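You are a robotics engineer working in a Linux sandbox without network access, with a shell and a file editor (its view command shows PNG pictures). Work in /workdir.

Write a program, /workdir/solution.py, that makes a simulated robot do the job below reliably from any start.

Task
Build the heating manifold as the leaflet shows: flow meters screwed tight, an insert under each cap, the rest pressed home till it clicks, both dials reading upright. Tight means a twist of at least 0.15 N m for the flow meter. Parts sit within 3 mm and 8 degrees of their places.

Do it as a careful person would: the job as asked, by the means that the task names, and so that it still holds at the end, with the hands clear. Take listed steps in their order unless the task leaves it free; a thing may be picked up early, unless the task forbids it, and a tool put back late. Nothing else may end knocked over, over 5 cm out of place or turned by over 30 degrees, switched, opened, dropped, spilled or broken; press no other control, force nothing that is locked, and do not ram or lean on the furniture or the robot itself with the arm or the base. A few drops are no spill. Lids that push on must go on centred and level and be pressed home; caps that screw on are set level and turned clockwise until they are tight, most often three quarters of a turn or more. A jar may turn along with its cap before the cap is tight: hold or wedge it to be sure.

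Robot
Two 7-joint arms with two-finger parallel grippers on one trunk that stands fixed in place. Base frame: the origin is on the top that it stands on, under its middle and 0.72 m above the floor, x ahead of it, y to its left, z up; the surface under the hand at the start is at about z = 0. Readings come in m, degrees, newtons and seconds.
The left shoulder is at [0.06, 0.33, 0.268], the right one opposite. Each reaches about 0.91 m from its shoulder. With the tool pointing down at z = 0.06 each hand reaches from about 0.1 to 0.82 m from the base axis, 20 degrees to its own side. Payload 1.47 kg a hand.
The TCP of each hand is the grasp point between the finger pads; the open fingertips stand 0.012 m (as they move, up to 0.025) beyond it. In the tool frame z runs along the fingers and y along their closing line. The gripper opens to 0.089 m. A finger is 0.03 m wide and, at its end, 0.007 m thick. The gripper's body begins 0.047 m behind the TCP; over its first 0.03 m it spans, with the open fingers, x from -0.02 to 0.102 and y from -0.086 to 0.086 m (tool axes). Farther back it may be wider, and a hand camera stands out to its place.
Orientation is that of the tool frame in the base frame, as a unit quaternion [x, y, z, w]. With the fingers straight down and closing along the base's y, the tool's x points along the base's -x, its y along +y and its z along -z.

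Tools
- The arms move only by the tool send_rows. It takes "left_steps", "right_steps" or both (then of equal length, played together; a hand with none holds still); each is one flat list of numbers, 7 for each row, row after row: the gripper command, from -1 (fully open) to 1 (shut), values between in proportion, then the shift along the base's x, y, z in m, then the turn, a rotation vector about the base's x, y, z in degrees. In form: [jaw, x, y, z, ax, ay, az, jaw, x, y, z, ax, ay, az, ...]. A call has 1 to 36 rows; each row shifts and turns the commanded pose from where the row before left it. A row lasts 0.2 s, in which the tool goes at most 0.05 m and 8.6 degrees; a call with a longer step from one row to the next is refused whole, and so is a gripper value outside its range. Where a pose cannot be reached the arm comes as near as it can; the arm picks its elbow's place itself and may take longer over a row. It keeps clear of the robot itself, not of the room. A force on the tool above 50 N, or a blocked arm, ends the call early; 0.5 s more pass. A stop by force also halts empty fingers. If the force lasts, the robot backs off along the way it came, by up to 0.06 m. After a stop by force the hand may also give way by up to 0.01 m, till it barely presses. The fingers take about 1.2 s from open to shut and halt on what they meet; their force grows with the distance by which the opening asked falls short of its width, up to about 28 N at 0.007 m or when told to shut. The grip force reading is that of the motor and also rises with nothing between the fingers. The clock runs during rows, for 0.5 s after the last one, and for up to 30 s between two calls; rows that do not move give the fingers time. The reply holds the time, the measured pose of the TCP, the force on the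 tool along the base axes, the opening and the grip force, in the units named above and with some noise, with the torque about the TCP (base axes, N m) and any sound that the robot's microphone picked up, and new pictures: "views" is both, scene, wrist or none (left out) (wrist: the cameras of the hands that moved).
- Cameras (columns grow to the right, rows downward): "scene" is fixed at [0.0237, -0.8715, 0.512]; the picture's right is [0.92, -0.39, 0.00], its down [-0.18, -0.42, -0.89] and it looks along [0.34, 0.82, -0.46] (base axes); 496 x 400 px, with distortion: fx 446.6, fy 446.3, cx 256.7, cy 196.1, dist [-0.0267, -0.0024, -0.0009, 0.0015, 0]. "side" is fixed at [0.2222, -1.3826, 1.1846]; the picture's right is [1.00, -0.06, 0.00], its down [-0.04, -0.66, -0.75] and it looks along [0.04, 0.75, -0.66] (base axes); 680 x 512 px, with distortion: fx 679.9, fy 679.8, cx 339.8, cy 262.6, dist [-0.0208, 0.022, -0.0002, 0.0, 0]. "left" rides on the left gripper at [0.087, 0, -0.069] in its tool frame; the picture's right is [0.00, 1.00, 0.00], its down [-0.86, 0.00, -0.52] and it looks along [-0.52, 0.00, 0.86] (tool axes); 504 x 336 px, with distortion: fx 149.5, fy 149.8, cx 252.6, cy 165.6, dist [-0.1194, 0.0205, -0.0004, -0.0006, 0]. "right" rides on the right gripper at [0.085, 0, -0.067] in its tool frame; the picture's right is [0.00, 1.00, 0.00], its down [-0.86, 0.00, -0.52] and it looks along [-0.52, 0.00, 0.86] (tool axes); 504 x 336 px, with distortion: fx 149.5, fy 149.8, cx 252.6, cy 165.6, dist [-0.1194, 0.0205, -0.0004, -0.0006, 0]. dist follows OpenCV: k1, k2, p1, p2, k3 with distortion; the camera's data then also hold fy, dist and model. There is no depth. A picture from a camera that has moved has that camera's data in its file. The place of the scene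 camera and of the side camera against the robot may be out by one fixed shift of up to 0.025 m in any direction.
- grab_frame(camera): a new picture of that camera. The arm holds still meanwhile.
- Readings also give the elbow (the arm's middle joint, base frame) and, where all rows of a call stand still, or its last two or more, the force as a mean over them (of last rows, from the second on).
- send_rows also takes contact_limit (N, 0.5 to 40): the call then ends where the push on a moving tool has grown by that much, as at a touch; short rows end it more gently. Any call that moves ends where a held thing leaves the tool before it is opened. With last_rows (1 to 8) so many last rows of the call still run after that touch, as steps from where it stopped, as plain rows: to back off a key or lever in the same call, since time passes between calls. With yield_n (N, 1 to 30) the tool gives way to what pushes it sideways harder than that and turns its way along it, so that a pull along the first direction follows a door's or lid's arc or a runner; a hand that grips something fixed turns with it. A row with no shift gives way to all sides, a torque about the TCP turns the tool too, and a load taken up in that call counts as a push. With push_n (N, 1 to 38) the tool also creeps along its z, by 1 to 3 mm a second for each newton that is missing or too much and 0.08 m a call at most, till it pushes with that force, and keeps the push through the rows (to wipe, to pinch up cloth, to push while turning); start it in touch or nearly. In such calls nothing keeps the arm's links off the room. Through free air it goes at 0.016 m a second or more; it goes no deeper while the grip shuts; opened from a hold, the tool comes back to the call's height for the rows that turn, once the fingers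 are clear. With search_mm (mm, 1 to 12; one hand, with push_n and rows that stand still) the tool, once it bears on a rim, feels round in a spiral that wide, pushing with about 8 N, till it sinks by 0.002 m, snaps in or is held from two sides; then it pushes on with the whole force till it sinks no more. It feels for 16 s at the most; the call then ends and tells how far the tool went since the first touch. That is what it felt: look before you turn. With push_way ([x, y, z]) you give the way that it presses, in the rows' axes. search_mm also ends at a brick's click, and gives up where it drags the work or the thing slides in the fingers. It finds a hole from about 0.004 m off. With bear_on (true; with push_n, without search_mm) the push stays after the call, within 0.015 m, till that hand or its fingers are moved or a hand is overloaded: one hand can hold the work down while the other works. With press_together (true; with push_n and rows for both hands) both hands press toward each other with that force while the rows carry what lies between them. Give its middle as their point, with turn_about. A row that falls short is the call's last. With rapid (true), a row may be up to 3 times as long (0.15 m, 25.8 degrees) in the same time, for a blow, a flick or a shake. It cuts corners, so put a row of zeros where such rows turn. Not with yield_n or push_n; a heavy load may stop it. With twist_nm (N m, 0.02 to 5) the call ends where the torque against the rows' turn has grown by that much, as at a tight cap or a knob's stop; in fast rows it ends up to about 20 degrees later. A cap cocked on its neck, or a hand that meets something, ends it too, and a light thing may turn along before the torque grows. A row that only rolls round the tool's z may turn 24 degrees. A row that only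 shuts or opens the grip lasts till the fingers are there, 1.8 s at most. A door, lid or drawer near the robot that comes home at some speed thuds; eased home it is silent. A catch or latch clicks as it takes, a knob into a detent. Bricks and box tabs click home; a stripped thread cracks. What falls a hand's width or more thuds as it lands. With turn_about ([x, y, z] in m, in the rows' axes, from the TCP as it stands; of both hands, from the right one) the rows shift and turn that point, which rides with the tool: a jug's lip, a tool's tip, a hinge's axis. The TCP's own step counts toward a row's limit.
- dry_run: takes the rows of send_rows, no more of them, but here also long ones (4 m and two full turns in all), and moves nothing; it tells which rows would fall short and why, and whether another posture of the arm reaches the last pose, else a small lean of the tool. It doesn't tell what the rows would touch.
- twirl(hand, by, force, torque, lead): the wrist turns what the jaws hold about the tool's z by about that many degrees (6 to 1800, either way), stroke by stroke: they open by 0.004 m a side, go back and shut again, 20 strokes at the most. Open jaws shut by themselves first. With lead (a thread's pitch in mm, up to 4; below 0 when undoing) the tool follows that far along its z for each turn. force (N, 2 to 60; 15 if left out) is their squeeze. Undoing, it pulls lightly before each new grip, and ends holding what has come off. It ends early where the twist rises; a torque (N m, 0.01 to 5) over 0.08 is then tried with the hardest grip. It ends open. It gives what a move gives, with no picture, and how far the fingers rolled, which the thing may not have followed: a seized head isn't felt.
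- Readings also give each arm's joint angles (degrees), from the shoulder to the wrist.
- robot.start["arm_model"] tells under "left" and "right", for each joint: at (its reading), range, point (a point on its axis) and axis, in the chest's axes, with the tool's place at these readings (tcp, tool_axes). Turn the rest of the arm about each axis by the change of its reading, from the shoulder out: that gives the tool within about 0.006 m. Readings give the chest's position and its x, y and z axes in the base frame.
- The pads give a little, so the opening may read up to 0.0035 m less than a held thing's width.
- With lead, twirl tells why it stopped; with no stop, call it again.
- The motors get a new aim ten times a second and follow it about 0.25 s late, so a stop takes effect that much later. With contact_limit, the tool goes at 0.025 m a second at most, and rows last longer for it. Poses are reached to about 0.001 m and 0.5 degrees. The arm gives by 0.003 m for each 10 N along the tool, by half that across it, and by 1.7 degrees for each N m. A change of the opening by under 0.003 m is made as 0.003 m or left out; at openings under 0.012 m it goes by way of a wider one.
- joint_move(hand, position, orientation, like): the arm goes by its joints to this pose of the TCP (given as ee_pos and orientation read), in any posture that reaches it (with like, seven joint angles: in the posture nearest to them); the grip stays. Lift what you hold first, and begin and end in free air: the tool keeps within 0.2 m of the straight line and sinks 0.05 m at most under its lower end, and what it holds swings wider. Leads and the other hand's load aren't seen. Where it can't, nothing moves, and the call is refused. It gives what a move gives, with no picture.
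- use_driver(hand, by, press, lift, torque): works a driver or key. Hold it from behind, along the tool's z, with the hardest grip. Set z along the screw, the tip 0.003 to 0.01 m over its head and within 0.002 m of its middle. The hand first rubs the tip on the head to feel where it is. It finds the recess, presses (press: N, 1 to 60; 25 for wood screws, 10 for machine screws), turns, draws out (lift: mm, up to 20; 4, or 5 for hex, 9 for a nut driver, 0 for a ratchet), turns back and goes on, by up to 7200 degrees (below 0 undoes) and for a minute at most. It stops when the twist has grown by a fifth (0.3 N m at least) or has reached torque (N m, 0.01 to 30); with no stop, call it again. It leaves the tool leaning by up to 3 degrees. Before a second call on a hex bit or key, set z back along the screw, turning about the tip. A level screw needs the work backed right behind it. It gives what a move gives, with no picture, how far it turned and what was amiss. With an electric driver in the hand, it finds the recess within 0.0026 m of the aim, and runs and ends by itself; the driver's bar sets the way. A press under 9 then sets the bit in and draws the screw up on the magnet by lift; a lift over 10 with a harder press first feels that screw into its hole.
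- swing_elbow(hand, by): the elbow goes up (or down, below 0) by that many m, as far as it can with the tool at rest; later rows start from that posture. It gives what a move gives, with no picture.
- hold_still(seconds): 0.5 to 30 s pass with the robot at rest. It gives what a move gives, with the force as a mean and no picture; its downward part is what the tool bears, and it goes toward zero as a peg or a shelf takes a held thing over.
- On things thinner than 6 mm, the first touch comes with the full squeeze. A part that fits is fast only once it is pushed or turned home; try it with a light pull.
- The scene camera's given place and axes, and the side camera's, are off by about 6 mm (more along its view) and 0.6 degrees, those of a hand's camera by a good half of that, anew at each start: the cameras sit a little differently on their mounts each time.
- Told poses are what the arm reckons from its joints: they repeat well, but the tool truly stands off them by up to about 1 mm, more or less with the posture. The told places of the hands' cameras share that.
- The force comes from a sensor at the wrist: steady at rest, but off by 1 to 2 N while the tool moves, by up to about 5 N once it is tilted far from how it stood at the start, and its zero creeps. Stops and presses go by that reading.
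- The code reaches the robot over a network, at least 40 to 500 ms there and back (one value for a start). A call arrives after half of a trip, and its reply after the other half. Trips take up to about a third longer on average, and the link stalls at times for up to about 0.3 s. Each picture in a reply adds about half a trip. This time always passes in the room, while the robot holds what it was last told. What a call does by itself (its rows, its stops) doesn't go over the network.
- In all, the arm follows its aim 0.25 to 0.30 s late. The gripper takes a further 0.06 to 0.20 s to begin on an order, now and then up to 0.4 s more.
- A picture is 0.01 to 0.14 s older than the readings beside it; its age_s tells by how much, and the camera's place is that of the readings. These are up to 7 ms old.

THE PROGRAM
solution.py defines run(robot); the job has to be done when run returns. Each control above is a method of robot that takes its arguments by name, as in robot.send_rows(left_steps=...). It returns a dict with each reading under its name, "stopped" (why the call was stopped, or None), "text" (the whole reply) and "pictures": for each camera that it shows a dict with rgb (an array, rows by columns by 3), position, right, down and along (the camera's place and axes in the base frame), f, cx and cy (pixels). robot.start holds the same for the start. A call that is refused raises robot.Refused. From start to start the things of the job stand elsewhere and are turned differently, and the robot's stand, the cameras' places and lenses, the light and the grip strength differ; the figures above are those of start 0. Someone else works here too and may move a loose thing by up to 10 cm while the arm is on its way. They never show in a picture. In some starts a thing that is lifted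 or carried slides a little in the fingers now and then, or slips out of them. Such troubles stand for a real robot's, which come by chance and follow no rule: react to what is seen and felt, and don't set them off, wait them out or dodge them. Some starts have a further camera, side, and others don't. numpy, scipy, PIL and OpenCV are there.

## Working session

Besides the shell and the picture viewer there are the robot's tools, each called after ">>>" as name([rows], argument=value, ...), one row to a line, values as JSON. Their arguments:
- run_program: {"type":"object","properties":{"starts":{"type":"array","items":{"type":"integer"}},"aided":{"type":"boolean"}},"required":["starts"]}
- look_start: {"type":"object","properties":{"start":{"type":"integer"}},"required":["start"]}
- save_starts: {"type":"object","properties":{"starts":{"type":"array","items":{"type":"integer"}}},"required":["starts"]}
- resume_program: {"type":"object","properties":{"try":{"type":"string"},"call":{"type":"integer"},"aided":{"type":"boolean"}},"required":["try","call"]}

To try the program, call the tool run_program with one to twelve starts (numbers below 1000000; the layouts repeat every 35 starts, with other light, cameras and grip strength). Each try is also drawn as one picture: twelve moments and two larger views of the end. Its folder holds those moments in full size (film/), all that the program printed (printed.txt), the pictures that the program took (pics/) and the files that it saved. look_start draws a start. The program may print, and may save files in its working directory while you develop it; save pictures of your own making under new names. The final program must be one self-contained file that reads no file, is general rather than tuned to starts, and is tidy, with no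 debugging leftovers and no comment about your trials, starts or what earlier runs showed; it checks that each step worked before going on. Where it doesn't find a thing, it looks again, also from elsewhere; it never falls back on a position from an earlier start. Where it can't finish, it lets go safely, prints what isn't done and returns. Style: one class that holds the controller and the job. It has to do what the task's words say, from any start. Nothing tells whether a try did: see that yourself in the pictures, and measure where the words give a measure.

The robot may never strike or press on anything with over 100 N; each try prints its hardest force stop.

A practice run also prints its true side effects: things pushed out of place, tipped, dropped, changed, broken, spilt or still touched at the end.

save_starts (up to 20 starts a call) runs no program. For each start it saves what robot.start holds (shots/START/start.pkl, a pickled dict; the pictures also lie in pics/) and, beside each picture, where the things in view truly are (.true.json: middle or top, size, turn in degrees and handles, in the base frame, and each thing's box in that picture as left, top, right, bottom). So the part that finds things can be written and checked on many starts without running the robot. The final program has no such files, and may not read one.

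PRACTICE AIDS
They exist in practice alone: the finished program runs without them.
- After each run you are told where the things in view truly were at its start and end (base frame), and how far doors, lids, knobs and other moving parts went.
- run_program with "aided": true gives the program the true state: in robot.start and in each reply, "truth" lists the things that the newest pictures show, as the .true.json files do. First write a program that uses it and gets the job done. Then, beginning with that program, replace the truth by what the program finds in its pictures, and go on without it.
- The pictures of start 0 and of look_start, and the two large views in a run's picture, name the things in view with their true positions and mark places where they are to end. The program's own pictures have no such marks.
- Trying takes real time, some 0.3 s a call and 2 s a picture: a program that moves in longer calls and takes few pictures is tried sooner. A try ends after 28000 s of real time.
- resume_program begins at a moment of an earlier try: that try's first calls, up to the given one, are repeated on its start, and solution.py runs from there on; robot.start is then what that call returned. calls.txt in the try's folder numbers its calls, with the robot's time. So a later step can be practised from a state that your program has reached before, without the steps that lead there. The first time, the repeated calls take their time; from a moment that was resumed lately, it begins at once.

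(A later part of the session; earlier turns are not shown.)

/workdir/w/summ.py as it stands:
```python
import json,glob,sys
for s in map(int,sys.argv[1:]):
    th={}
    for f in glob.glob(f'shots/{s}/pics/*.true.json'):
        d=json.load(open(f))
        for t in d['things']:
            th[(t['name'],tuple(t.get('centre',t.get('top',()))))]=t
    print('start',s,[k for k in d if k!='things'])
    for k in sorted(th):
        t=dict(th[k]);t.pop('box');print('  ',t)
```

View /workdir/w/m.png

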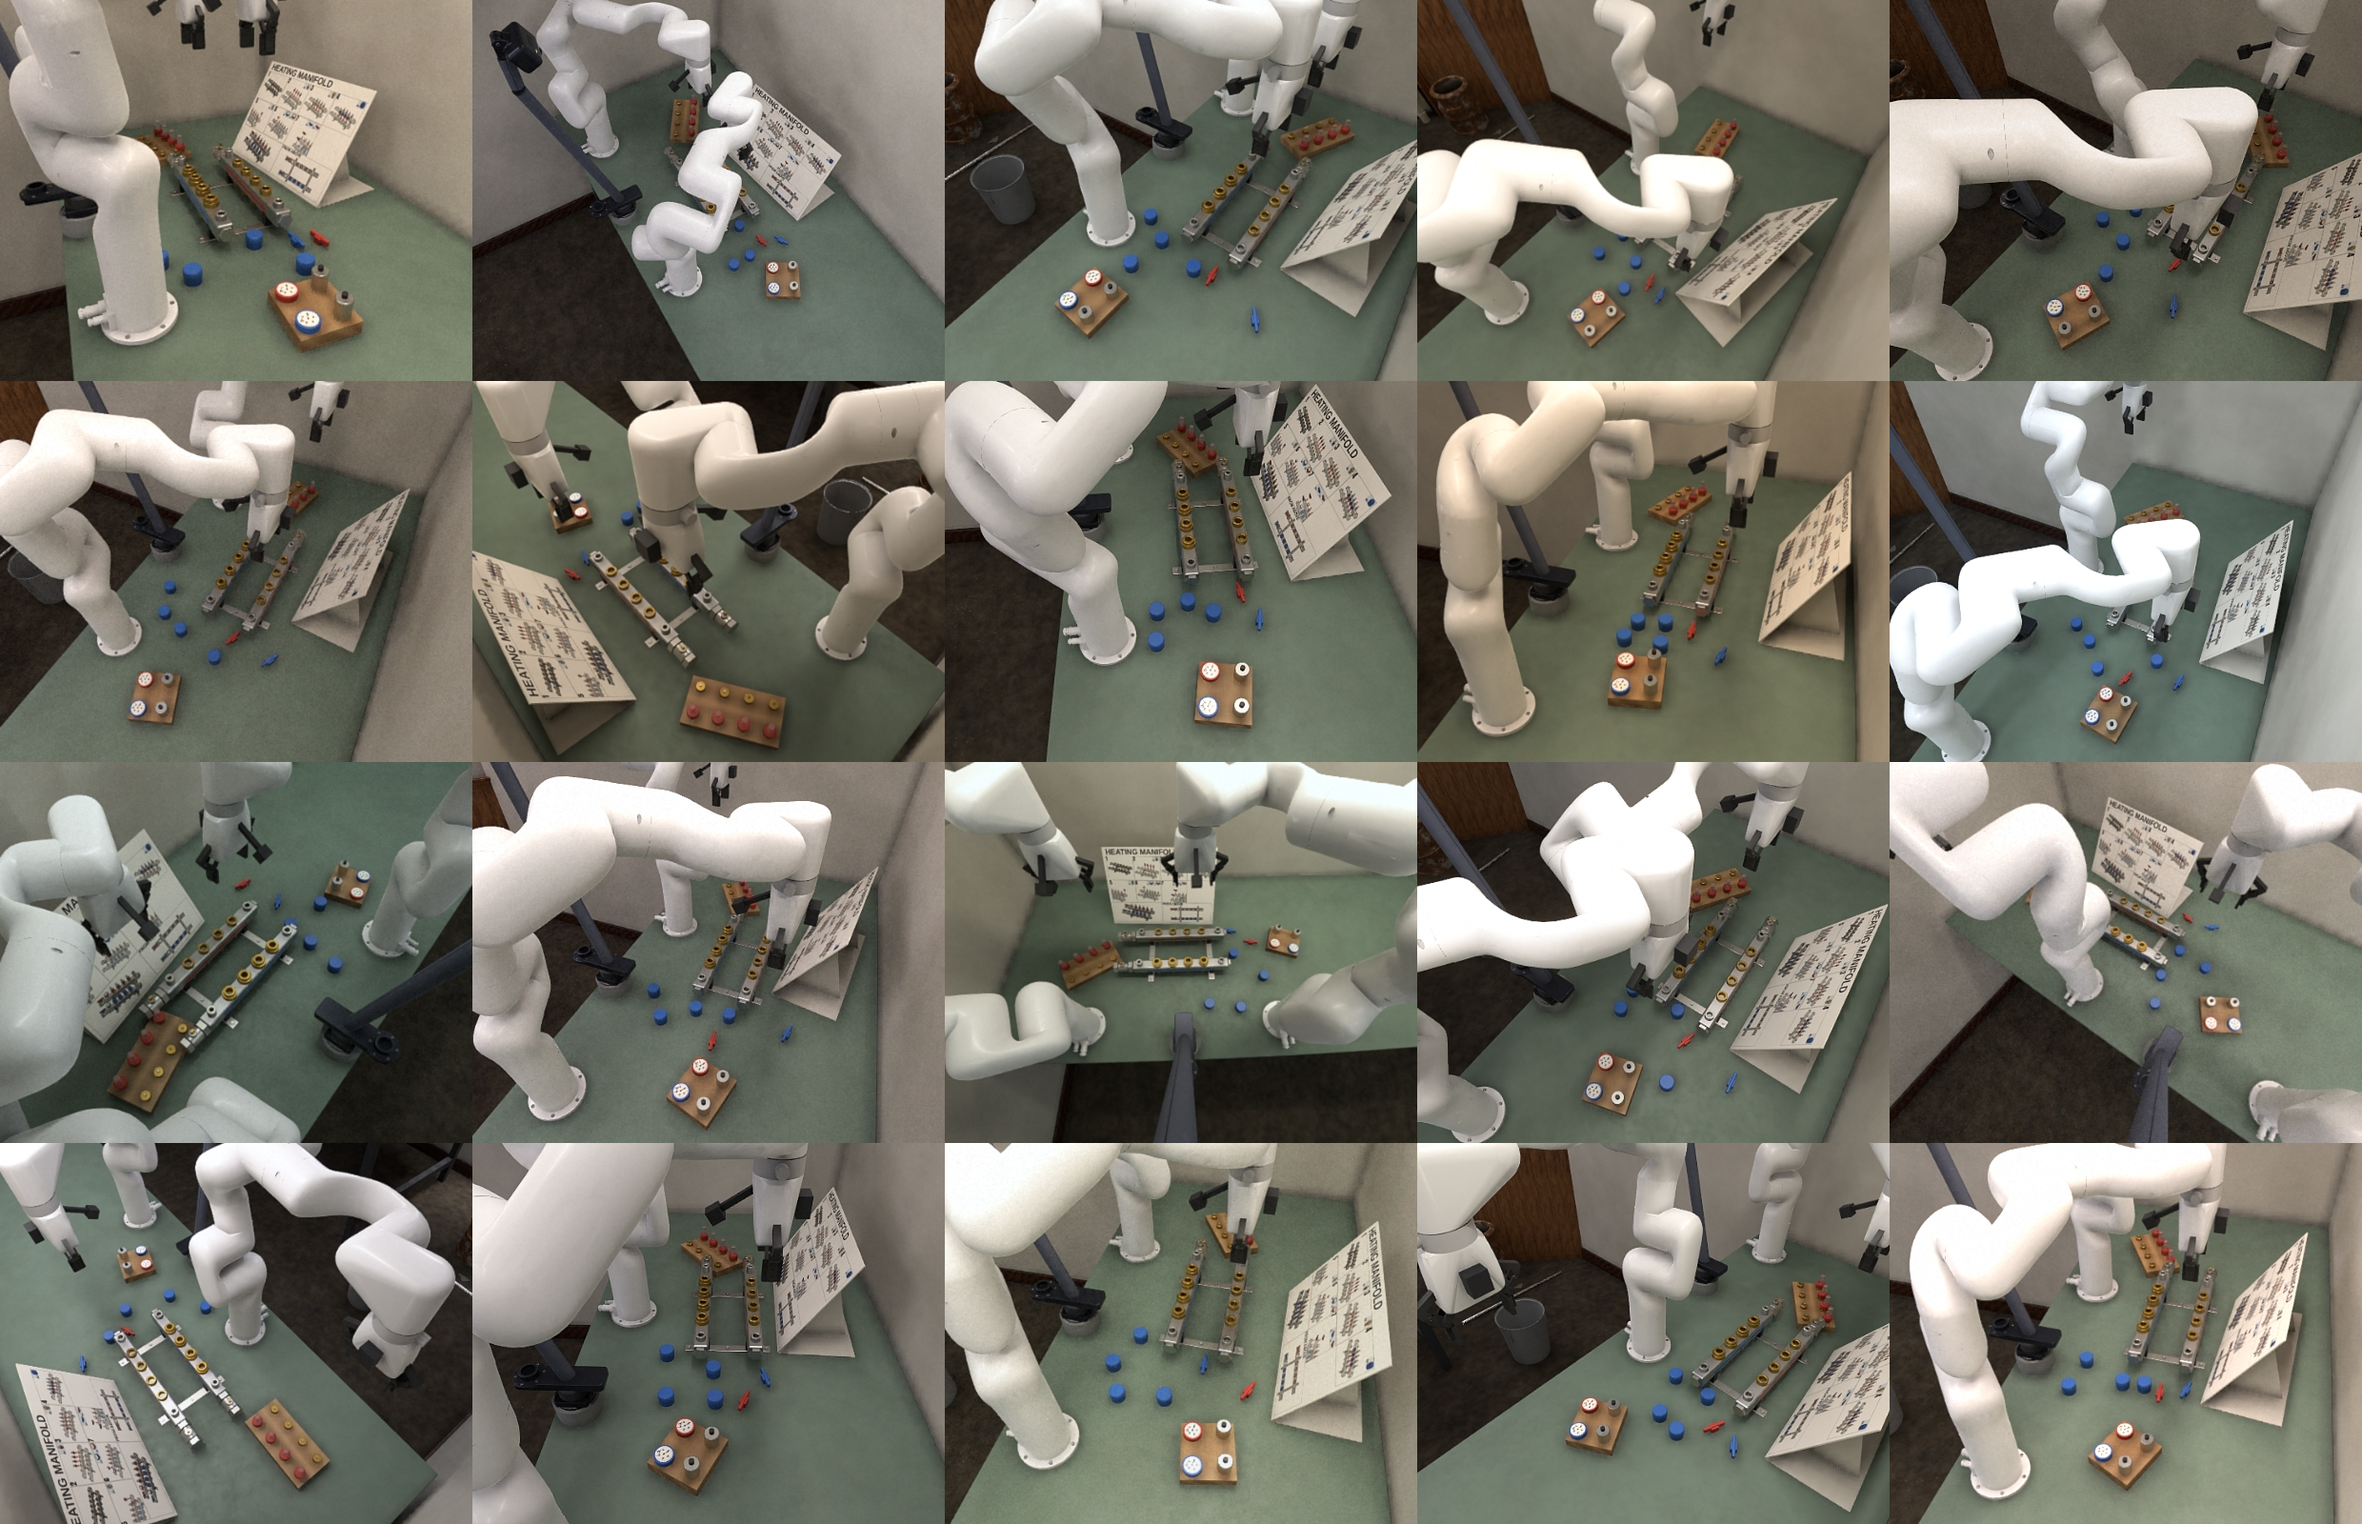

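View /workdir/w/m2.png

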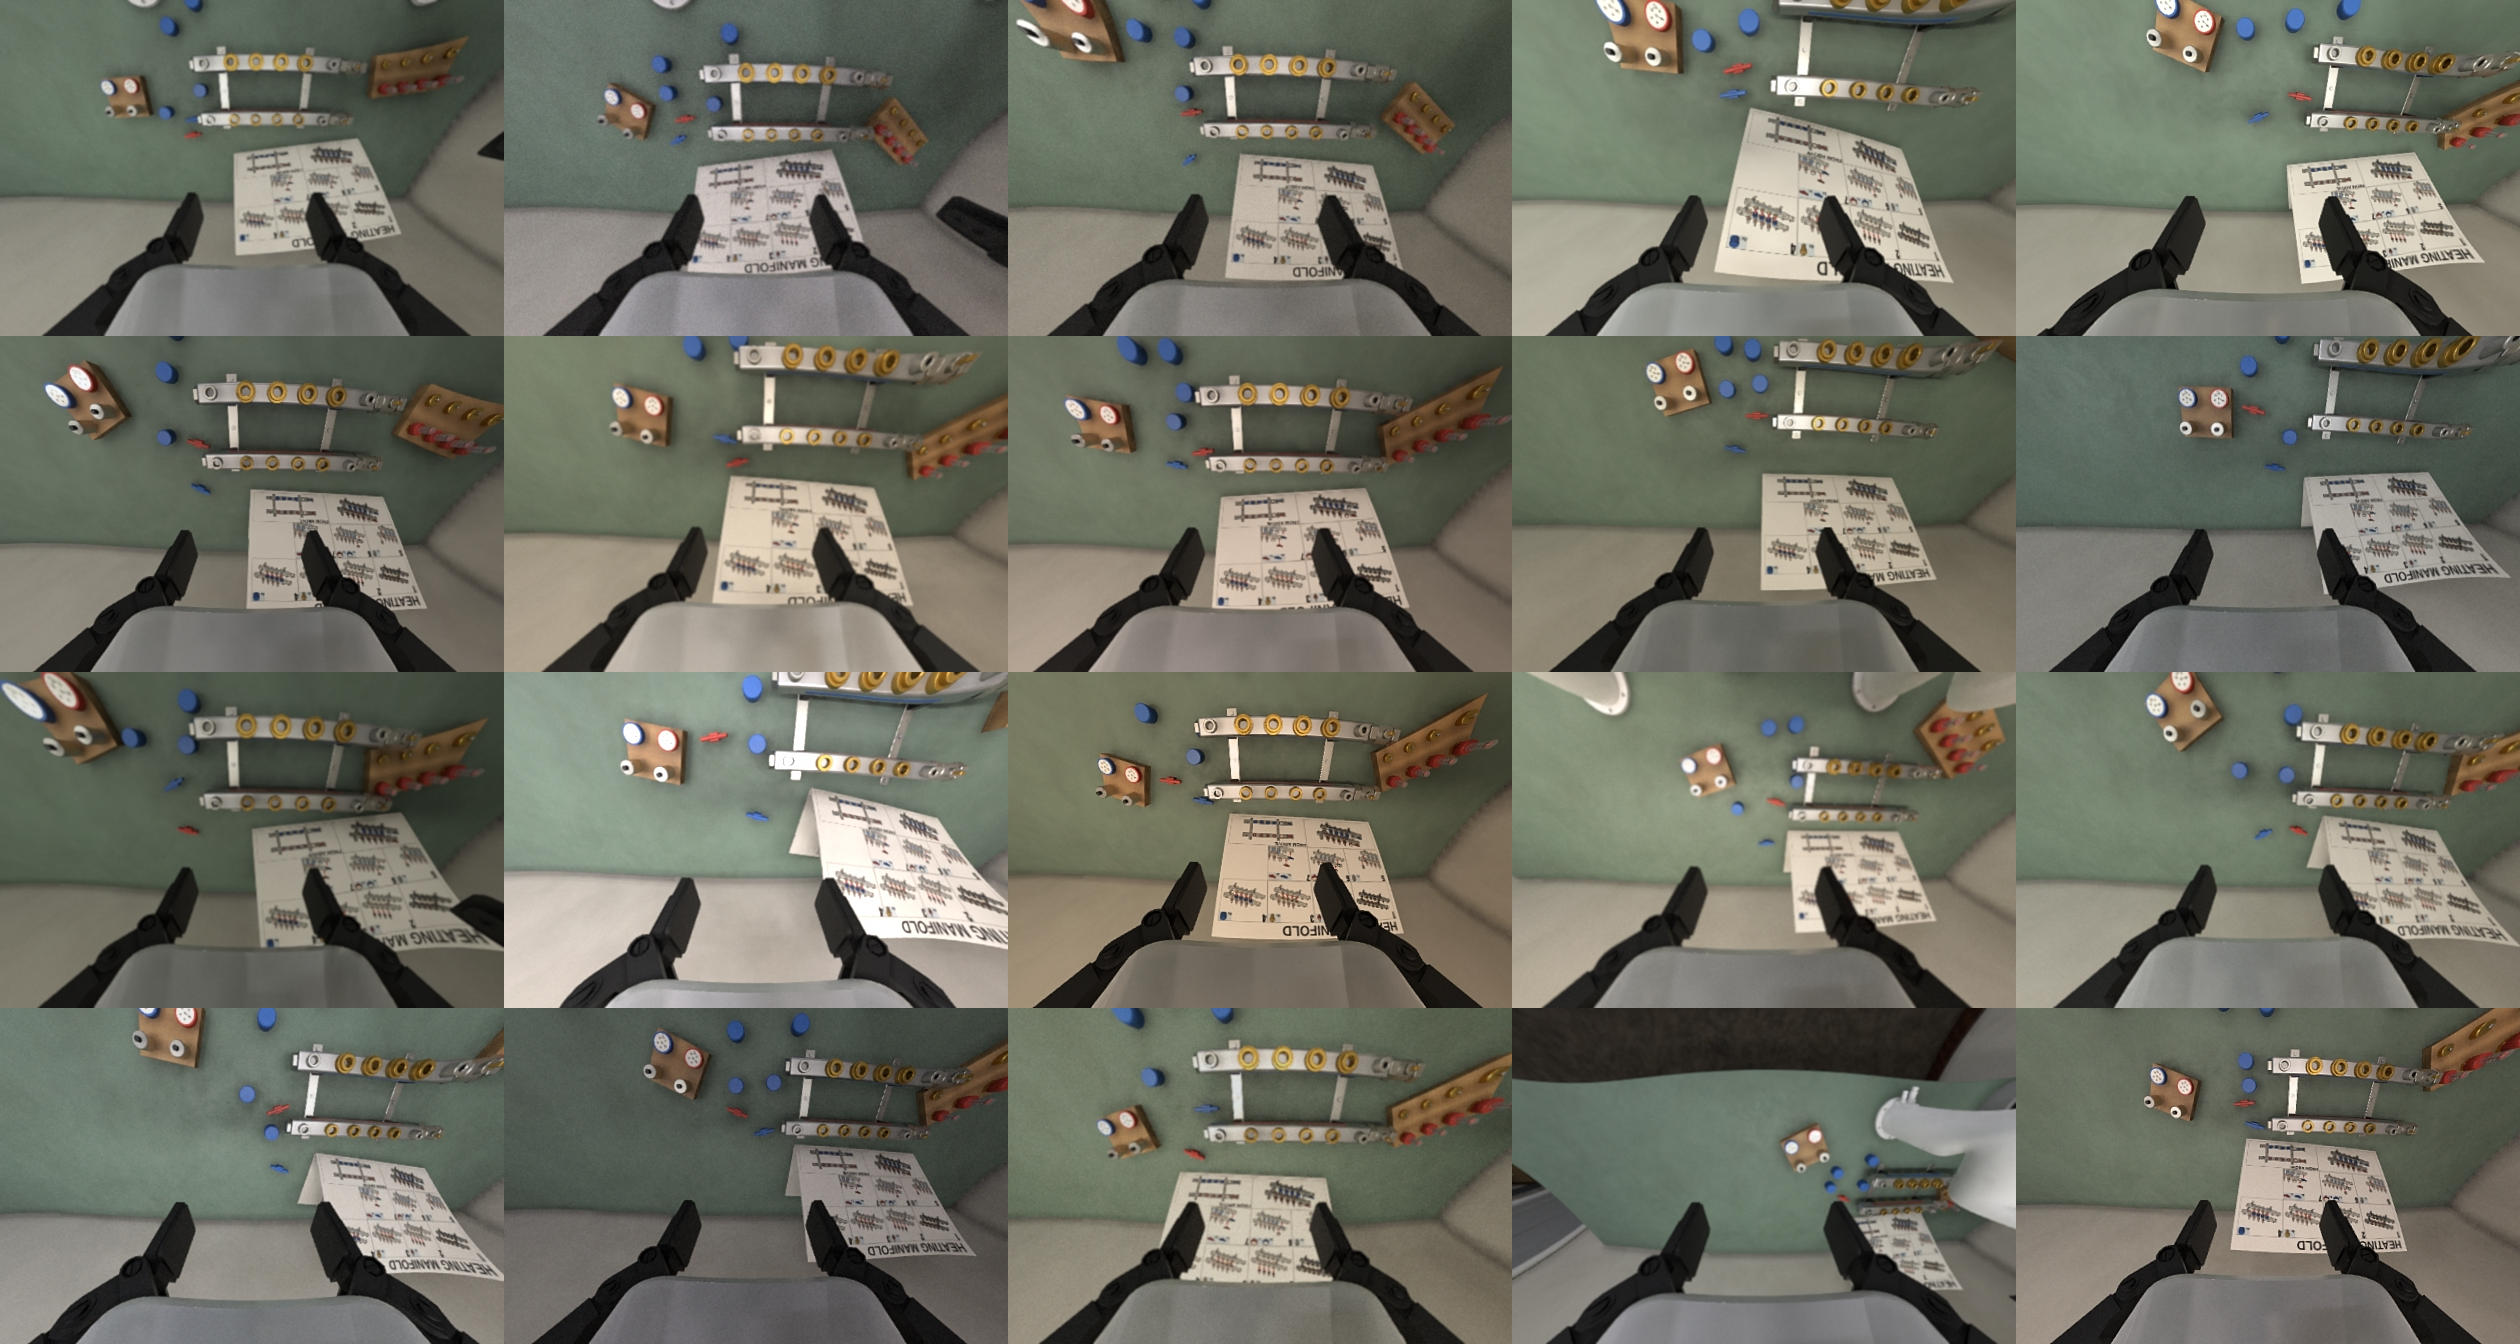

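```bash
cd /workdir; sed -i "s/t.pop('box')/t.pop('box',0)/" w/summ.py; python3 w/summ.py $(seq 0 19) > w/all.txt; grep -o "'name': '[^']*'" w/all.txt | sort | uniq -c; python3 w/summ.py 2 | cut -c1-400; grep -v -E "air vent|valve cap|flow meter|valve insert|red handle|red thermo" w/all.txt | cut -c1-300
```

```text
     40 'name': 'air vent'
     80 'name': 'blue valve cap'
     80 'name': 'flow meter'
     20 'name': 'red handle'
     20 'name': 'red thermometer'
     80 'name': 'valve insert'
start 2 ['time_s']
   {'name': 'air vent', 'centre': [0.201, -0.553, 0.043], 'size': [0.029, 0.029, 0.057], 'yaw': -94.0, 'tilt': 0, 'foot_top_z': [0.014, 0.071]}
   {'name': 'air vent', 'centre': [0.206, -0.481, 0.043], 'size': [0.029, 0.029, 0.057], 'yaw': -94.0, 'tilt': 0, 'foot_top_z': [0.014, 0.071]}
   {'name': 'blue valve cap', 'centre': [0.129, -0.251, 0.015], 'size': [0.035, 0.035, 0.03], 'yaw': -105.0, 'tilt': 0, 'foot_top_z': [0.0, 0.03]}
   {'name': 'blue valve cap', 'centre': [0.18, -0.391, 0.015], 'size': [0.035, 0.035, 0.03], 'yaw': -59.0, 'tilt': 0, 'foot_top_z': [0.0, 0.03]}
   {'name': 'blue valve cap', 'centre': [0.199, -0.294, 0.015], 'size': [0.035, 0.035, 0.03], 'yaw': -86.0, 'tilt': 0, 'foot_top_z': [0.0, 0.03]}
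   {'name': 'blue valve cap', 'centre': [0.31, -0.315, 0.015], 'size': [0.035, 0.035, 0.03], 'yaw': -97.0, 'tilt': 0, 'foot_top_z': [0.0, 0.03]}
   {'name': 'flow meter', 'centre': [0.35, 0.222, 0.044], 'size': [0.027, 0.027, 0.064], 'yaw': -117.0, 'tilt': 0, 'foot_top_z': [0.012, 0.076]}
   {'name': 'flow meter', 'centre': [0.376, 0.271, 0.044], 'size': [0.027, 0.027, 0.064], 'yaw': -117.0, 'tilt': 0, 'foot_top_z': [0.012, 0.076]}
   {'name': 'flow meter', 'centre': [0.401, 0.32, 0.044], 'size': [0.027, 0.027, 0.064], 'yaw': -117.0, 'tilt': 0, 'foot_top_z': [0.012, 0.076]}
   {'name': 'flow meter', 'centre': [0.426, 0.369, 0.044], 'size': [0.027, 0.027, 0.064], 'yaw': -117.0, 'tilt': 0, 'foot_top_z': [0.012, 0.076]}
   {'name': 'red handle', 'centre': [0.356, -0.306, 0.01], 'size': [0.056, 0.016, 0.02], 'yaw': -84.0, 'tilt': 0, 'foot_top_z': [0.0, 0.02]}
   {'name': 'red thermometer', 'centre': [0.144, -0.476, 0.023], 'size': [0.04, 0.04, 0.034], 'yaw': -94.0, 'tilt': 0, 'foot_top_z': [0.006, 0.04]}
   {'name': 'valve insert', 'centre': [0.297, 0.249, 0.024], 'size': [0.022, 0.022, 0.035], 'yaw': -117.0, 'tilt': 0, 'foot_top_z': [0.006, 0.041]}
   {'name': 'valve insert', 'centre': [0.322, 0.298, 0.024], 'size': [0.022, 0.022, 0.035], 'yaw': -117.0, 'tilt': 0, 'foot_top_z': [0.006, 0.041]}
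   {'name': 'valve insert', 'centre': [0.347, 0.347, 0.024], 'size': [0.022, 0.022, 0.035], 'yaw': -117.0, 'tilt': 0, 'foot_top_z': [0.006, 0.041]}
   {'name': 'valve insert', 'centre': [0.373, 0.396, 0.024], 'size': [0.022, 0.022, 0.035], 'yaw': -117.0, 'tilt': 0, 'foot_top_z': [0.006, 0.041]}
start 0 ['time_s']
start 1 ['time_s']
start 2 ['time_s']
start 3 ['time_s']
start 4 ['time_s']
start 5 ['time_s']
start 6 ['time_s']
start 7 ['time_s']
start 8 ['time_s']
start 9 ['time_s']
start 10 ['time_s']
start 11 ['time_s']
start 12 ['time_s']
start 13 ['time_s']
start 14 ['time_s']
start 15 ['time_s']
start 16 ['time_s']
start 17 ['time_s']
start 18 ['time_s']
start 19 ['time_s']
```

>>> save_starts(starts=[20,21,22,23,24,25,26,27,28,29,30,31,32,33,34])

```text
shots/20: start.pkl, pics/000_scene.true.json, pics/000_right.true.json, pics/000_left.true.json, pics/000_side.true.json
shots/21: start.pkl, pics/000_scene.true.json, pics/000_right.true.json, pics/000_left.true.json, pics/000_side.true.json
shots/22: start.pkl, pics/000_scene.true.json, pics/000_right.true.json, pics/000_left.true.json, pics/000_side.true.json
shots/23: start.pkl, pics/000_scene.true.json, pics/000_right.true.json, pics/000_left.true.json, pics/000_side.true.json
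shots/24: start.pkl, pics/000_scene.true.json, pics/000_right.true.json, pics/000_left.true.json, pics/000_side.true.json
shots/25: start.pkl, pics/000_scene.true.json, pics/000_right.true.json, pics/000_left.true.json, pics/000_side.true.json
shots/26: start.pkl, pics/000_scene.true.json, pics/000_right.true.json, pics/000_left.true.json, pics/000_side.true.json
shots/27: start.pkl, pics/000_scene.true.json, pics/000_right.true.json, pics/000_left.true.json, pics/000_side.true.json
shots/28: start.pkl, pics/000_scene.true.json, pics/000_right.true.json, pics/000_left.true.json, pics/000_side.true.json
shots/29: start.pkl, pics/000_scene.true.json, pics/000_right.true.json, pics/000_left.true.json, pics/000_side.true.json
shots/30: start.pkl, pics/000_scene.true.json, pics/000_right.true.json, pics/000_left.true.json, pics/000_side.true.json
shots/31: start.pkl, pics/000_scene.true.json, pics/000_right.true.json, pics/000_left.true.json, pics/000_side.true.json
shots/32: start.pkl, pics/000_scene.true.json, pics/000_right.true.json, pics/000_left.true.json, pics/000_side.true.json
shots/33: start.pkl, pics/000_scene.true.json, pics/000_right.true.json, pics/000_left.true.json, pics/000_side.true.json
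shots/34: start.pkl, pics/000_scene.true.json, pics/000_right.true.json, pics/000_left.true.json, pics/000_side.true.json
```

```bash
cd /workdir; cat > w/rng.py <<'E'
import json,glob,pickle,numpy as np
for s in range(35):
    th={}
    for f in glob.glob(f'shots/{s}/pics/*.true.json'):
        d=json.load(open(f))
        for t in d['things']:
            th[(t['name'],tuple(t['centre']))]=t
    st=pickle.load(open(f'shots/{s}/start.pkl','rb'))
    def g(n): return np.array([k[1] for k in th if k[0]==n]),[th[k]['yaw'] for k in th if k[0]==n]
    fm,fy=g('flow meter');av,ay=g('air vent');c,_=g('blue valve cap');h,hy=g('red handle')
    print(s,'fm',fm.mean(0)[:2].round(2),fy[0],'av',av.mean(0)[:2].round(2),ay[0],'h',h[0,:2],hy[0],'caps',c[:,:2].min(0).round(2),c[:,:2].max(0).round(2),'L',np.round(st['left_ee_pos'],2),'R',np.round(st['right_ee_pos'],2),st['left_orientation'][0],st['right_orientation'][0],len(st['pictures']),st['chest position'],len(th))
E
python3 w/rng.py; python3 - <<'E'
import pickle,numpy as np
for s in range(35):
    st=pickle.load(open(f'/workdir/shots/{s}/start.pkl','rb'))
    print(s,st['left_joint angles'],st['right_joint angles'],[ (k,p['f'],p['rgb'].shape[:2]) for k,p in st['pictures'].items()], st['pictures']['left']['dist'][:2], np.round(st['arm_model']['left']['point'][0],3))
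E
```

```text
0 fm [0.29 0.37] -80.0 av [ 0.35 -0.44] -92.0 h [ 0.446 -0.265] -82.0 caps [ 0.12 -0.33] [ 0.37 -0.21] L [0.33 0.2  0.35] R [ 0.38 -0.08  0.38] 0.0 0.001 4 [-0.0001, 0.0001, 0.268] 16
1 fm [0.42 0.25] -123.0 av [ 0.36 -0.52] -122.0 h [ 0.36  -0.346] -82.0 caps [ 0.18 -0.38] [ 0.32 -0.21] L [0.38 0.1  0.32] R [ 0.36 -0.15  0.34] 0.0 0.0 4 [0.0, 0.0, 0.2681] 16
2 fm [0.39 0.3 ] -117.0 av [ 0.2  -0.52] -94.0 h [ 0.356 -0.306] -84.0 caps [ 0.13 -0.39] [ 0.31 -0.25] L [0.36 0.15 0.33] R [ 0.37 -0.13  0.32] -0.001 -0.001 4 [-0.0002, 0.0, 0.2682] 16
3 fm [0.24 0.6 ] -83.0 av [ 0.33 -0.21] -99.0 h [ 0.358 -0.036] -78.0 caps [ 0.17 -0.1 ] [0.31 0.04] L [0.07 0.73 0.35] R [0.46 0.01 0.28] 0.001 0.0 4 [-0.0, 0.0001, 0.2681] 16
4 fm [0.39 0.68] -55.0 av [ 0.24 -0.14] -115.0 h [0.343 0.117] -100.0 caps [ 0.11 -0.  ] [0.21 0.2 ] L [0.36 0.49 0.31] R [0.39 0.04 0.33] 0.0 0.0 4 [0.0, -0.0001, 0.268] 16
5 fm [0.32 0.41] -104.0 av [ 0.29 -0.42] -68.0 h [ 0.357 -0.191] -108.0 caps [ 0.1  -0.27] [ 0.34 -0.13] L [0.36 0.37 0.36] R [ 0.39 -0.07  0.31] 0.0 0.002 4 [-0.0002, -0.0, 0.2681] 16
6 fm [0.41 0.3 ] -56.0 av [ 0.37 -0.5 ] -107.0 h [ 0.459 -0.282] -75.0 caps [ 0.16 -0.36] [ 0.23 -0.22] L [0.38 0.11 0.35] R [ 0.44 -0.23  0.31] -0.001 0.001 4 [0.0, 0.0, 0.268] 16
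7 fm [0.32 0.31] -61.0 av [ 0.33 -0.49] -101.0 h [ 0.371 -0.242] -83.0 caps [ 0.17 -0.35] [ 0.3  -0.26] L [0.36 0.16 0.34] R [ 0.38 -0.1   0.31] 0.0 -0.001 4 [-0.0002, -0.0001, 0.2683] 16
8 fm [0.23 0.56] -112.0 av [ 0.33 -0.18] -79.0 h [ 0.375 -0.01 ] -90.0 caps [ 0.23 -0.08] [ 0.32 -0.  ] L [0.07 0.73 0.32] R [0.46 0.01 0.35] 0.0 0.0 4 [0.0001, -0.0001, 0.268] 16
9 fm [0.21 0.64] -127.0 av [ 0.4  -0.11] -95.0 h [0.364 0.007] -106.0 caps [0.15 0.  ] [0.42 0.11] L [0.07 0.73 0.36] R [0.46 0.04 0.34] 0.0 0.001 4 [0.0001, -0.0, 0.268] 16
10 fm [0.33 0.31] -75.0 av [ 0.26 -0.41] -75.0 h [ 0.482 -0.236] -105.0 caps [ 0.12 -0.31] [ 0.28 -0.16] L [0.42 0.2  0.29] R [ 0.39 -0.07  0.28] -0.001 0.0 4 [-0.0001, 0.0001, 0.2679] 16
11 fm [0.24 0.58] -60.0 av [ 0.4  -0.22] -104.0 h [ 0.345 -0.083] -83.0 caps [ 0.12 -0.06] [0.36 0.01] L [0.07 0.73 0.34] R [0.46 0.   0.3 ] 0.0 0.0 4 [-0.0001, -0.0001, 0.2679] 16
12 fm [0.31 0.37] -60.0 av [ 0.39 -0.42] -110.0 h [ 0.366 -0.276] -99.0 caps [ 0.1 -0.3] [ 0.31 -0.09] L [0.36 0.29 0.35] R [ 0.39 -0.04  0.33] 0.0 -0.001 4 [-0.0, -0.0, 0.268] 16
13 fm [0.19 0.57] -124.0 av [ 0.31 -0.09] -74.0 h [0.366 0.093] -105.0 caps [ 0.17 -0.02] [0.38 0.15] L [0.33 0.42 0.38] R [0.32 0.05 0.38] 0.0 0.0 4 [0.0001, 0.0003, 0.268] 16
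14 fm [0.31 0.68] -69.0 av [ 0.24 -0.08] -60.0 h [0.494 0.159] -112.0 caps [0.13 0.01] [0.34 0.12] L [0.07 0.73 0.36] R [0.38 0.07 0.31] -0.001 0.0 4 [-0.0002, 0.0001, 0.268] 16
15 fm [0.23 0.68] -90.0 av [ 0.22 -0.12] -106.0 h [0.355 0.111] -70.0 caps [0.11 0.04] [0.41 0.19] L [0.07 0.73 0.36] R [0.39 0.05 0.33] 0.001 0.0 4 [0.0, 0.0001, 0.268] 16
16 fm [0.29 0.64] -53.0 av [ 0.27 -0.13] -118.0 h [0.358 0.018] -113.0 caps [0.17 0.02] [0.3  0.16] L [0.07 0.73 0.37] R [0.39 0.06 0.34] 0.001 0.0 4 [0.0, -0.0, 0.2681] 16
17 fm [0.36 0.48] -62.0 av [ 0.42 -0.28] -79.0 h [ 0.454 -0.128] -116.0 caps [ 0.13 -0.2 ] [ 0.27 -0.02] L [0.37 0.55 0.33] R [0.39 0.04 0.29] 0.0 0.001 4 [-0.0, -0.0, 0.268] 16
18 fm [0.35 0.16] -57.0 av [ 0.18 -0.59] -62.0 h [ 0.361 -0.425] -114.0 caps [ 0.2  -0.49] [ 0.3  -0.37] L [0.46 0.   0.32] R [ 0.08 -0.73  0.38] 0.0 0.0 4 [-0.0001, 0.0002, 0.2681] 16
19 fm [0.21 0.56] -60.0 av [ 0.34 -0.24] -114.0 h [ 0.341 -0.035] -86.0 caps [ 0.12 -0.07] [0.3  0.02] L [0.07 0.73 0.34] R [0.39 0.03 0.36] -0.001 0.0 4 [-0.0, -0.0, 0.2678] 16
20 fm [0.44 0.28] -128.0 av [ 0.22 -0.53] -117.0 h [ 0.455 -0.36 ] -99.0 caps [ 0.21 -0.42] [ 0.37 -0.25] L [0.38 0.1  0.3 ] R [ 0.35 -0.17  0.35] -0.001 0.0 4 [0.0002, 0.0001, 0.268] 16
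21 fm [0.3  0.51] -66.0 av [ 0.42 -0.33] -87.0 h [ 0.358 -0.15 ] -102.0 caps [ 0.13 -0.19] [ 0.28 -0.1 ] L [0.07 0.62 0.3 ] R [0.39 0.04 0.3 ] 0.0 -0.001 4 [-0.0, -0.0002, 0.2678] 16
22 fm [0.29 0.38] -73.0 av [ 0.24 -0.46] -103.0 h [ 0.436 -0.219] -109.0 caps [ 0.14 -0.34] [ 0.32 -0.28] L [0.33 0.21 0.37] R [ 0.38 -0.09  0.35] 0.0 0.001 4 [0.0002, -0.0001, 0.268] 16
23 fm [0.36 0.26] -50.0 av [ 0.29 -0.51] -88.0 h [ 0.359 -0.345] -89.0 caps [ 0.14 -0.4 ] [ 0.4  -0.23] L [0.38 0.1  0.29] R [ 0.55 -0.33  0.29] 0.0 0.001 4 [0.0, -0.0001, 0.268] 16
24 fm [0.37 0.25] -113.0 av [ 0.33 -0.51] -64.0 h [ 0.344 -0.372] -85.0 caps [ 0.22 -0.36] [ 0.33 -0.25] L [0.38 0.1  0.35] R [ 0.42 -0.2   0.31] 0.0 0.0 4 [-0.0001, 0.0, 0.2681] 16
25 fm [0.21 0.57] -93.0 av [ 0.36 -0.24] -120.0 h [0.461 0.085] -96.0 caps [ 0.14 -0.05] [0.42 0.05] L [0.07 0.73 0.38] R [0.38 0.07 0.31] -0.003 -0.001 4 [-0.0001, 0.0001, 0.268] 16
26 fm [0.23 0.11] -127.0 av [ 0.28 -0.58] -84.0 h [ 0.364 -0.488] -87.0 caps [ 0.15 -0.43] [ 0.36 -0.36] L [ 0.39 -0.07  0.36] R [ 0.07 -0.73  0.38] -0.001 0.0 4 [-0.0, 0.0, 0.2679] 16
27 fm [0.41 0.34] -89.0 av [ 0.29 -0.41] -62.0 h [ 0.344 -0.238] -99.0 caps [ 0.11 -0.3 ] [ 0.27 -0.16] L [0.32 0.22 0.38] R [ 0.39 -0.05  0.28] 0.0 0.0 4 [0.0002, 0.0, 0.268] 16
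28 fm [0.22 0.49] -126.0 av [ 0.42 -0.31] -75.0 h [ 0.441 -0.067] -109.0 caps [ 0.11 -0.19] [0.34 0.01] L [0.07 0.62 0.38] R [0.39 0.04 0.31] 0.001 0.002 4 [-0.0002, 0.0002, 0.2678] 16
29 fm [0.23 0.57] -59.0 av [ 0.36 -0.22] -85.0 h [0.361 0.008] -95.0 caps [ 0.11 -0.1 ] [0.26 0.02] L [0.07 0.73 0.35] R [0.46 0.08 0.28] 0.001 0.0 4 [0.0, -0.0001, 0.268] 16
30 fm [0.2  0.59] -70.0 av [ 0.4  -0.21] -77.0 h [0.36  0.006] -81.0 caps [ 0.11 -0.1 ] [0.25 0.08] L [0.07 0.73 0.37] R [0.46 0.08 0.3 ] 0.0 0.0 4 [-0.0001, -0.0, 0.268] 16
31 fm [0.21 0.62] -104.0 av [ 0.24 -0.12] -121.0 h [0.358 0.112] -101.0 caps [0.12 0.02] [0.41 0.11] L [0.07 0.73 0.34] R [0.39 0.06 0.3 ] 0.0 -0.001 4 [0.0, -0.0001, 0.2679] 16
32 fm [0.25 0.56] -88.0 av [ 0.38 -0.21] -109.0 h [0.349 0.022] -73.0 caps [ 0.18 -0.11] [0.36 0.  ] L [0.07 0.73 0.38] R [0.39 0.03 0.32] -0.001 -0.001 4 [0.0, -0.0001, 0.2681] 16
33 fm [0.33 0.26] -125.0 av [ 0.21 -0.48] -81.0 h [ 0.461 -0.358] -96.0 caps [ 0.17 -0.42] [ 0.32 -0.2 ] L [0.36 0.16 0.35] R [ 0.44 -0.24  0.37] -0.001 0.0 4 [-0.0001, -0.0, 0.2679] 16
34 fm [0.22 0.58] -85.0 av [ 0.34 -0.24] -94.0 h [ 0.344 -0.071] -98.0 caps [ 0.15 -0.06] [0.35 0.03] L [0.07 0.73 0.34] R [0.38 0.08 0.38] 0.001 0.0 4 [-0.0001, -0.0, 0.2682] 16
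0 [62.8, -39.2, -25.4, 126.8, -15.7, 89.6, -137.4] [36.5, -12.2, 1.4, 105.2, 0.3, 86.9, -142.2] [('scene', 446.6, (400, 496)), ('right', 149.5, (336, 504)), ('left', 149.5, (336, 504)), ('side', 679.9, (512, 680))] [-0.1194  0.0205] [0.06 0.33 0.  ]
1 [49.5, -17.5, -11.8, 118.6, -3.6, 78.5, -141.0] [59.8, -28.4, -22.6, 123.8, -10.6, 82.6, -139.0] [('scene', 527.9, (400, 496)), ('right', 149.5, (336, 504)), ('left', 149.5, (336, 504)), ('side', 599.7, (512, 680))] [-0.1194  0.0205] [0.06 0.33 0.  ]
2 [61.4, -27.1, -23.8, 123.9, -10.7, 81.4, -138.3] [62.6, -24.3, -24.1, 123.0, -9.9, 79.6, -137.9] [('scene', 415.0, (400, 496)), ('right', 149.5, (336, 504)), ('left', 149.5, (336, 504)), ('side', 562.8, (512, 680))] [-0.1194  0.0205] [0.06 0.33 0.  ]
3 [-86.8, -15.1, -1.7, 113.4, -0.5, 81.8, 91.6] [30.7, 10.2, 10.8, 96.2, -2.0, 73.8, -138.1] [('scene', 341.9, (400, 496)), ('right', 149.5, (336, 504)), ('left', 149.5, (336, 504)), ('side', 500.5, (512, 680))] [-0.1194  0.0205] [0.06 0.33 0.  ]
4 [-47.0, -27.7, 15.2, 128.3, 7.1, 78.6, 145.1] [43.8, 2.6, 4.2, 97.9, -0.2, 79.5, -131.9] [('scene', 391.3, (400, 496)), ('right', 149.5, (336, 504)), ('left', 149.5, (336, 504)), ('side', 679.9, (512, 680))] [-0.1194  0.0205] [0.06 0.33 0.  ]
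5 [73.1, -59.8, -41.5, 121.9, -36.7, 106.5, -142.7] [37.4, -11.5, 1.4, 116.2, 0.3, 75.4, -141.1] [('scene', 364.5, (400, 496)), ('right', 149.5, (336, 504)), ('left', 149.5, (336, 504)), ('side', 544.5, (512, 680))] [-0.1194  0.0205] [0.06 0.33 0.  ]
6 [50.0, -18.3, -12.4, 114.8, -3.9, 83.3, -141.2] [95.0, -43.7, -57.7, 118.7, -35.6, 88.7, -132.7] [('scene', 412.2, (400, 496)), ('right', 149.5, (336, 504)), ('left', 149.5, (336, 504)), ('side', 528.7, (512, 680))] [-0.1194  0.0205] [0.06 0.33 0.  ]
7 [61.5, -29.0, -23.8, 123.6, -11.4, 83.5, -138.3] [53.7, -18.1, -15.7, 121.9, -5.0, 75.7, -140.0] [('scene', 423.1, (400, 496)), ('right', 149.5, (336, 504)), ('left', 149.5, (336, 504)), ('side', 679.9, (512, 680))] [-0.1194  0.0205] [0.06 0.33 0.  ]
8 [-86.7, -15.3, -1.8, 118.4, -0.5, 76.9, 91.6] [30.9, 10.0, 10.3, 85.4, -1.8, 84.8, -138.8] [('scene', 527.9, (400, 496)), ('right', 149.5, (336, 504)), ('left', 149.5, (336, 504)), ('side', 415.2, (512, 680))] [-0.1194  0.0205] [0.06 0.33 0.  ]
9 [-87.0, -14.9, -1.5, 111.3, -0.4, 83.6, 91.6] [36.8, 13.6, 6.6, 81.7, -1.6, 84.8, -136.5] [('scene', 439.4, (400, 496)), ('right', 149.5, (336, 504)), ('left', 149.5, (336, 504)), ('side', 679.9, (512, 680))] [-0.1194  0.0205] [0.06 0.33 0.  ]
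10 [83.8, -34.6, -50.2, 124.5, -26.4, 80.4, -136.1] [37.5, -11.4, 1.4, 119.9, 0.3, 71.4, -141.2] [('scene', 434.7, (400, 496)), ('right', 149.5, (336, 504)), ('left', 149.5, (336, 504)), ('side', 507.4, (512, 680))] [-0.1194  0.0205] [0.06 0.33 0.  ]
11 [-86.6, -15.2, -1.9, 115.1, -0.5, 80.1, 91.7] [28.3, 8.9, 12.5, 94.7, -2.0, 76.7, -138.9] [('scene', 341.3, (400, 496)), ('right', 149.5, (336, 504)), ('left', 149.5, (336, 504)), ('side', 370.6, (512, 680))] [-0.1194  0.0205] [0.06 0.33 0.  ]
12 [64.8, -46.2, -35.9, 126.3, -25.1, 93.5, -143.4] [37.3, -8.2, 3.6, 109.3, 0.5, 78.8, -139.3] [('scene', 228.2, (400, 496)), ('right', 149.5, (336, 504)), ('left', 149.5, (336, 504)), ('side', 523.0, (512, 680))] [-0.1194  0.0205] [0.06 0.33 0.  ]
13 [-99.3, -61.3, 37.5, 120.2, 35.0, 111.1, 115.1] [51.8, -2.5, 4.5, 95.1, 0.2, 87.2, -123.7] [('scene', 396.2, (400, 496)), ('right', 149.5, (336, 504)), ('left', 149.5, (336, 504)), ('side', 521.5, (512, 680))] [-0.1194  0.0205] [0.06 0.33 0.  ]
14 [-86.6, -15.0, -1.9, 111.6, -0.4, 83.3, 91.7] [46.7, 7.5, 4.8, 94.5, -0.6, 78.1, -128.4] [('scene', 247.1, (400, 496)), ('right', 149.5, (336, 504)), ('left', 149.5, (336, 504)), ('side', 514.4, (512, 680))] [-0.1194  0.0205] [0.06 0.33 0.  ]
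15 [-87.1, -14.7, -1.4, 109.8, -0.3, 84.9, 91.5] [45.6, 4.6, 3.7, 95.2, -0.3, 80.3, -130.6] [('scene', 400.2, (400, 496)), ('right', 149.5, (336, 504)), ('left', 149.5, (336, 504)), ('side', 679.9, (512, 680))] [-0.1194  0.0205] [0.06 0.33 0.  ]
16 [-87.4, -14.4, -1.2, 107.9, -0.4, 86.5, 91.3] [46.2, 6.7, 4.5, 90.0, -0.5, 83.3, -129.2] [('scene', 410.7, (400, 496)), ('right', 149.5, (336, 504)), ('left', 149.5, (336, 504)), ('side', 649.5, (512, 680))] [-0.1194  0.0205] [0.06 0.33 0.  ]
17 [-61.5, -20.2, 21.7, 118.1, 7.4, 80.9, 137.8] [42.7, 3.5, 6.0, 102.8, -0.3, 73.7, -131.2] [('scene', 406.4, (400, 496)), ('right', 149.5, (336, 504)), ('left', 149.5, (336, 504)), ('side', 679.9, (512, 680))] [-0.1194  0.0205] [0.06 0.33 0.  ]
18 [32.0, 8.0, 7.8, 92.3, -1.1, 79.7, -140.1] [-78.2, -14.4, -8.0, 107.1, -2.0, 87.2, 94.1] [('scene', 407.7, (400, 496)), ('right', 149.5, (336, 504)), ('left', 149.5, (336, 504)), ('side', 679.9, (512, 680))] [-0.1194  0.0205] [0.06 0.33 0.  ]
19 [-86.8, -15.2, -1.8, 114.9, -0.4, 80.3, 91.7] [43.1, 2.4, 4.3, 91.7, -0.2, 85.9, -132.5] [('scene', 527.9, (400, 496)), ('right', 149.5, (336, 504)), ('left', 149.5, (336, 504)), ('side', 387.7, (512, 680))] [-0.1194  0.0205] [0.06 0.33 0.  ]
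20 [49.5, -17.3, -12.2, 123.0, -3.8, 73.9, -141.0] [62.2, -32.7, -24.5, 123.8, -13.0, 86.6, -138.0] [('scene', 527.9, (400, 496)), ('right', 149.5, (336, 504)), ('left', 149.5, (336, 504)), ('side', 569.0, (512, 680))] [-0.1194  0.0205] [0.06 0.33 0.  ]
21 [-83.6, -36.9, -3.9, 137.8, -2.4, 79.0, 93.7] [43.8, 3.5, 4.9, 101.2, -0.3, 75.3, -131.2] [('scene', 387.3, (400, 496)), ('right', 149.5, (336, 504)), ('left', 149.5, (336, 504)), ('side', 460.8, (512, 680))] [-0.1194  0.0205] [0.06 0.33 0.  ]
22 [53.3, -37.7, -19.2, 124.7, -11.6, 91.3, -142.4] [46.2, -14.9, -7.9, 112.4, -2.1, 82.3, -141.1] [('scene', 387.7, (400, 496)), ('right', 149.5, (336, 504)), ('left', 149.5, (336, 504)), ('side', 679.9, (512, 680))] [-0.1194  0.0205] [0.06 0.33 0.  ]
23 [54.9, -17.0, -16.6, 122.9, -5.0, 73.5, -139.5] [102.7, -29.6, -85.8, 102.3, -29.9, 81.3, -157.5] [('scene', 527.9, (400, 496)), ('right', 149.5, (336, 504)), ('left', 149.5, (336, 504)), ('side', 679.9, (512, 680))] [-0.1194  0.0205] [0.06 0.33 0.  ]
24 [44.4, -16.1, -7.0, 113.0, -2.0, 83.0, -142.1] [81.4, -30.9, -48.0, 121.3, -22.7, 81.2, -138.5] [('scene', 508.0, (400, 496)), ('right', 149.5, (336, 504)), ('left', 149.5, (336, 504)), ('side', 558.9, (512, 680))] [-0.1194  0.0205] [0.06 0.33 0.  ]
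25 [-87.8, -14.2, -1.0, 107.0, -0.1, 87.2, 91.5] [46.5, 7.7, 5.3, 93.8, -0.8, 78.5, -128.2] [('scene', 330.9, (400, 496)), ('right', 149.5, (336, 504)), ('left', 149.5, (336, 504)), ('side', 357.9, (512, 680))] [-0.1194  0.0205] [0.06 0.33 0.  ]
26 [47.1, 7.6, 3.9, 86.7, -0.5, 85.8, -128.9] [-87.4, -14.2, -1.2, 106.4, -0.3, 87.8, 91.5] [('scene', 524.2, (400, 496)), ('right', 149.5, (336, 504)), ('left', 149.5, (336, 504)), ('side', 679.9, (512, 680))] [-0.1194  0.0205] [0.06 0.33 0.  ]
27 [61.8, -41.4, -23.8, 122.7, -15.6, 96.0, -138.1] [35.7, -9.3, 4.2, 118.7, 0.8, 70.7, -140.4] [('scene', 228.9, (400, 496)), ('right', 149.5, (336, 504)), ('left', 149.5, (336, 504)), ('side', 477.7, (512, 680))] [-0.1194  0.0205] [0.06 0.33 0.  ]
28 [-81.0, -34.5, -5.2, 122.3, -2.9, 92.1, 94.5] [43.2, 2.5, 4.8, 100.1, -0.1, 77.5, -131.8] [('scene', 318.1, (400, 496)), ('right', 149.5, (336, 504)), ('left', 149.5, (336, 504)), ('side', 679.9, (512, 680))] [-0.1194  0.0205] [0.06 0.33 0.  ]
29 [-87.7, -15.0, -0.9, 112.5, -0.2, 82.5, 91.4] [41.6, 18.6, 5.4, 83.8, -1.8, 77.6, -132.8] [('scene', 279.6, (400, 496)), ('right', 149.5, (336, 504)), ('left', 149.5, (336, 504)), ('side', 641.2, (512, 680))] [-0.1194  0.0205] [0.06 0.33 0.  ]
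30 [-87.8, -14.4, -0.9, 108.0, -0.2, 86.4, 91.4] [41.8, 18.8, 5.4, 81.7, -1.8, 79.6, -132.7] [('scene', 445.7, (400, 496)), ('right', 149.5, (336, 504)), ('left', 149.5, (336, 504)), ('side', 679.9, (512, 680))] [-0.1194  0.0205] [0.06 0.33 0.  ]
31 [-87.3, -15.2, -1.3, 114.3, -0.3, 80.8, 91.5] [45.4, 5.4, 4.6, 99.1, -0.4, 75.4, -129.9] [('scene', 407.6, (400, 496)), ('right', 149.5, (336, 504)), ('left', 149.5, (336, 504)), ('side', 679.9, (512, 680))] [-0.1194  0.0205] [0.06 0.33 0.  ]
32 [-86.7, -14.2, -1.8, 106.3, -0.5, 87.8, 91.6] [42.7, 2.0, 5.0, 99.2, -0.1, 78.9, -132.4] [('scene', 527.9, (400, 496)), ('right', 149.5, (336, 504)), ('left', 149.5, (336, 504)), ('side', 503.5, (512, 680))] [-0.1194  0.0205] [0.06 0.33 0.  ]
33 [61.5, -28.4, -23.6, 121.9, -11.0, 84.5, -138.4] [94.9, -38.7, -55.1, 107.0, -30.9, 96.7, -137.2] [('scene', 445.1, (400, 496)), ('right', 149.5, (336, 504)), ('left', 149.5, (336, 504)), ('side', 577.6, (512, 680))] [-0.1194  0.0205] [0.06 0.33 0.  ]
34 [-85.9, -15.2, -2.4, 114.5, -0.8, 80.7, 91.8] [47.7, 9.7, 4.3, 80.3, -0.7, 90.0, -128.1] [('scene', 458.9, (400, 496)), ('right', 149.5, (336, 504)), ('left', 149.5, (336, 504)), ('side', 534.1, (512, 680))] [-0.1194  0.0205] [0.06 0.33 0.  ]
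```

>>> look_start(start=12)

```text
clock: 0.0
left_ee_pos: [0.3624, 0.2879, 0.3455]
left_orientation: [0.0, 1.0, 0.001, 0.0]
left_wrist_force: [0.0, 0.0, 0.0]
left_torque: [0.0, 0.0, 0.0]
left_gripper_width: 0.0888
left_grasp_force: 0.1
left_joint angles: [64.8, -46.2, -35.9, 126.3, -25.1, 93.5, -143.4]
left_elbow: [0.01, 0.5081, 0.502]
right_ee_pos: [0.3895, -0.0416, 0.3286]
right_orientation: [-0.001, 1.0, 0.0, 0.0]
right_wrist_force: [0.0, 0.0, 0.0]
right_torque: [0.0, 0.0, 0.0]
right_gripper_width: 0.0888
right_grasp_force: 0.0
right_joint angles: [37.3, -8.2, 3.6, 109.3, 0.5, 78.8, -139.3]
right_elbow: [0.0661, -0.3208, 0.5661]
chest position: [-0.0, -0.0, 0.268]
chest axes: [[1.0, 0.0004, 0.0], [-0.0004, 1.0, 0.0], [0.0, 0.0, 1.0]]
head pan, tilt: [-1.7, 61.0]
pictures: runs/003_start12/pics/000_scene.png, runs/003_start12/pics/000_right.png, runs/003_start12/pics/000_left.png, runs/003_start12/pics/000_side.png
```

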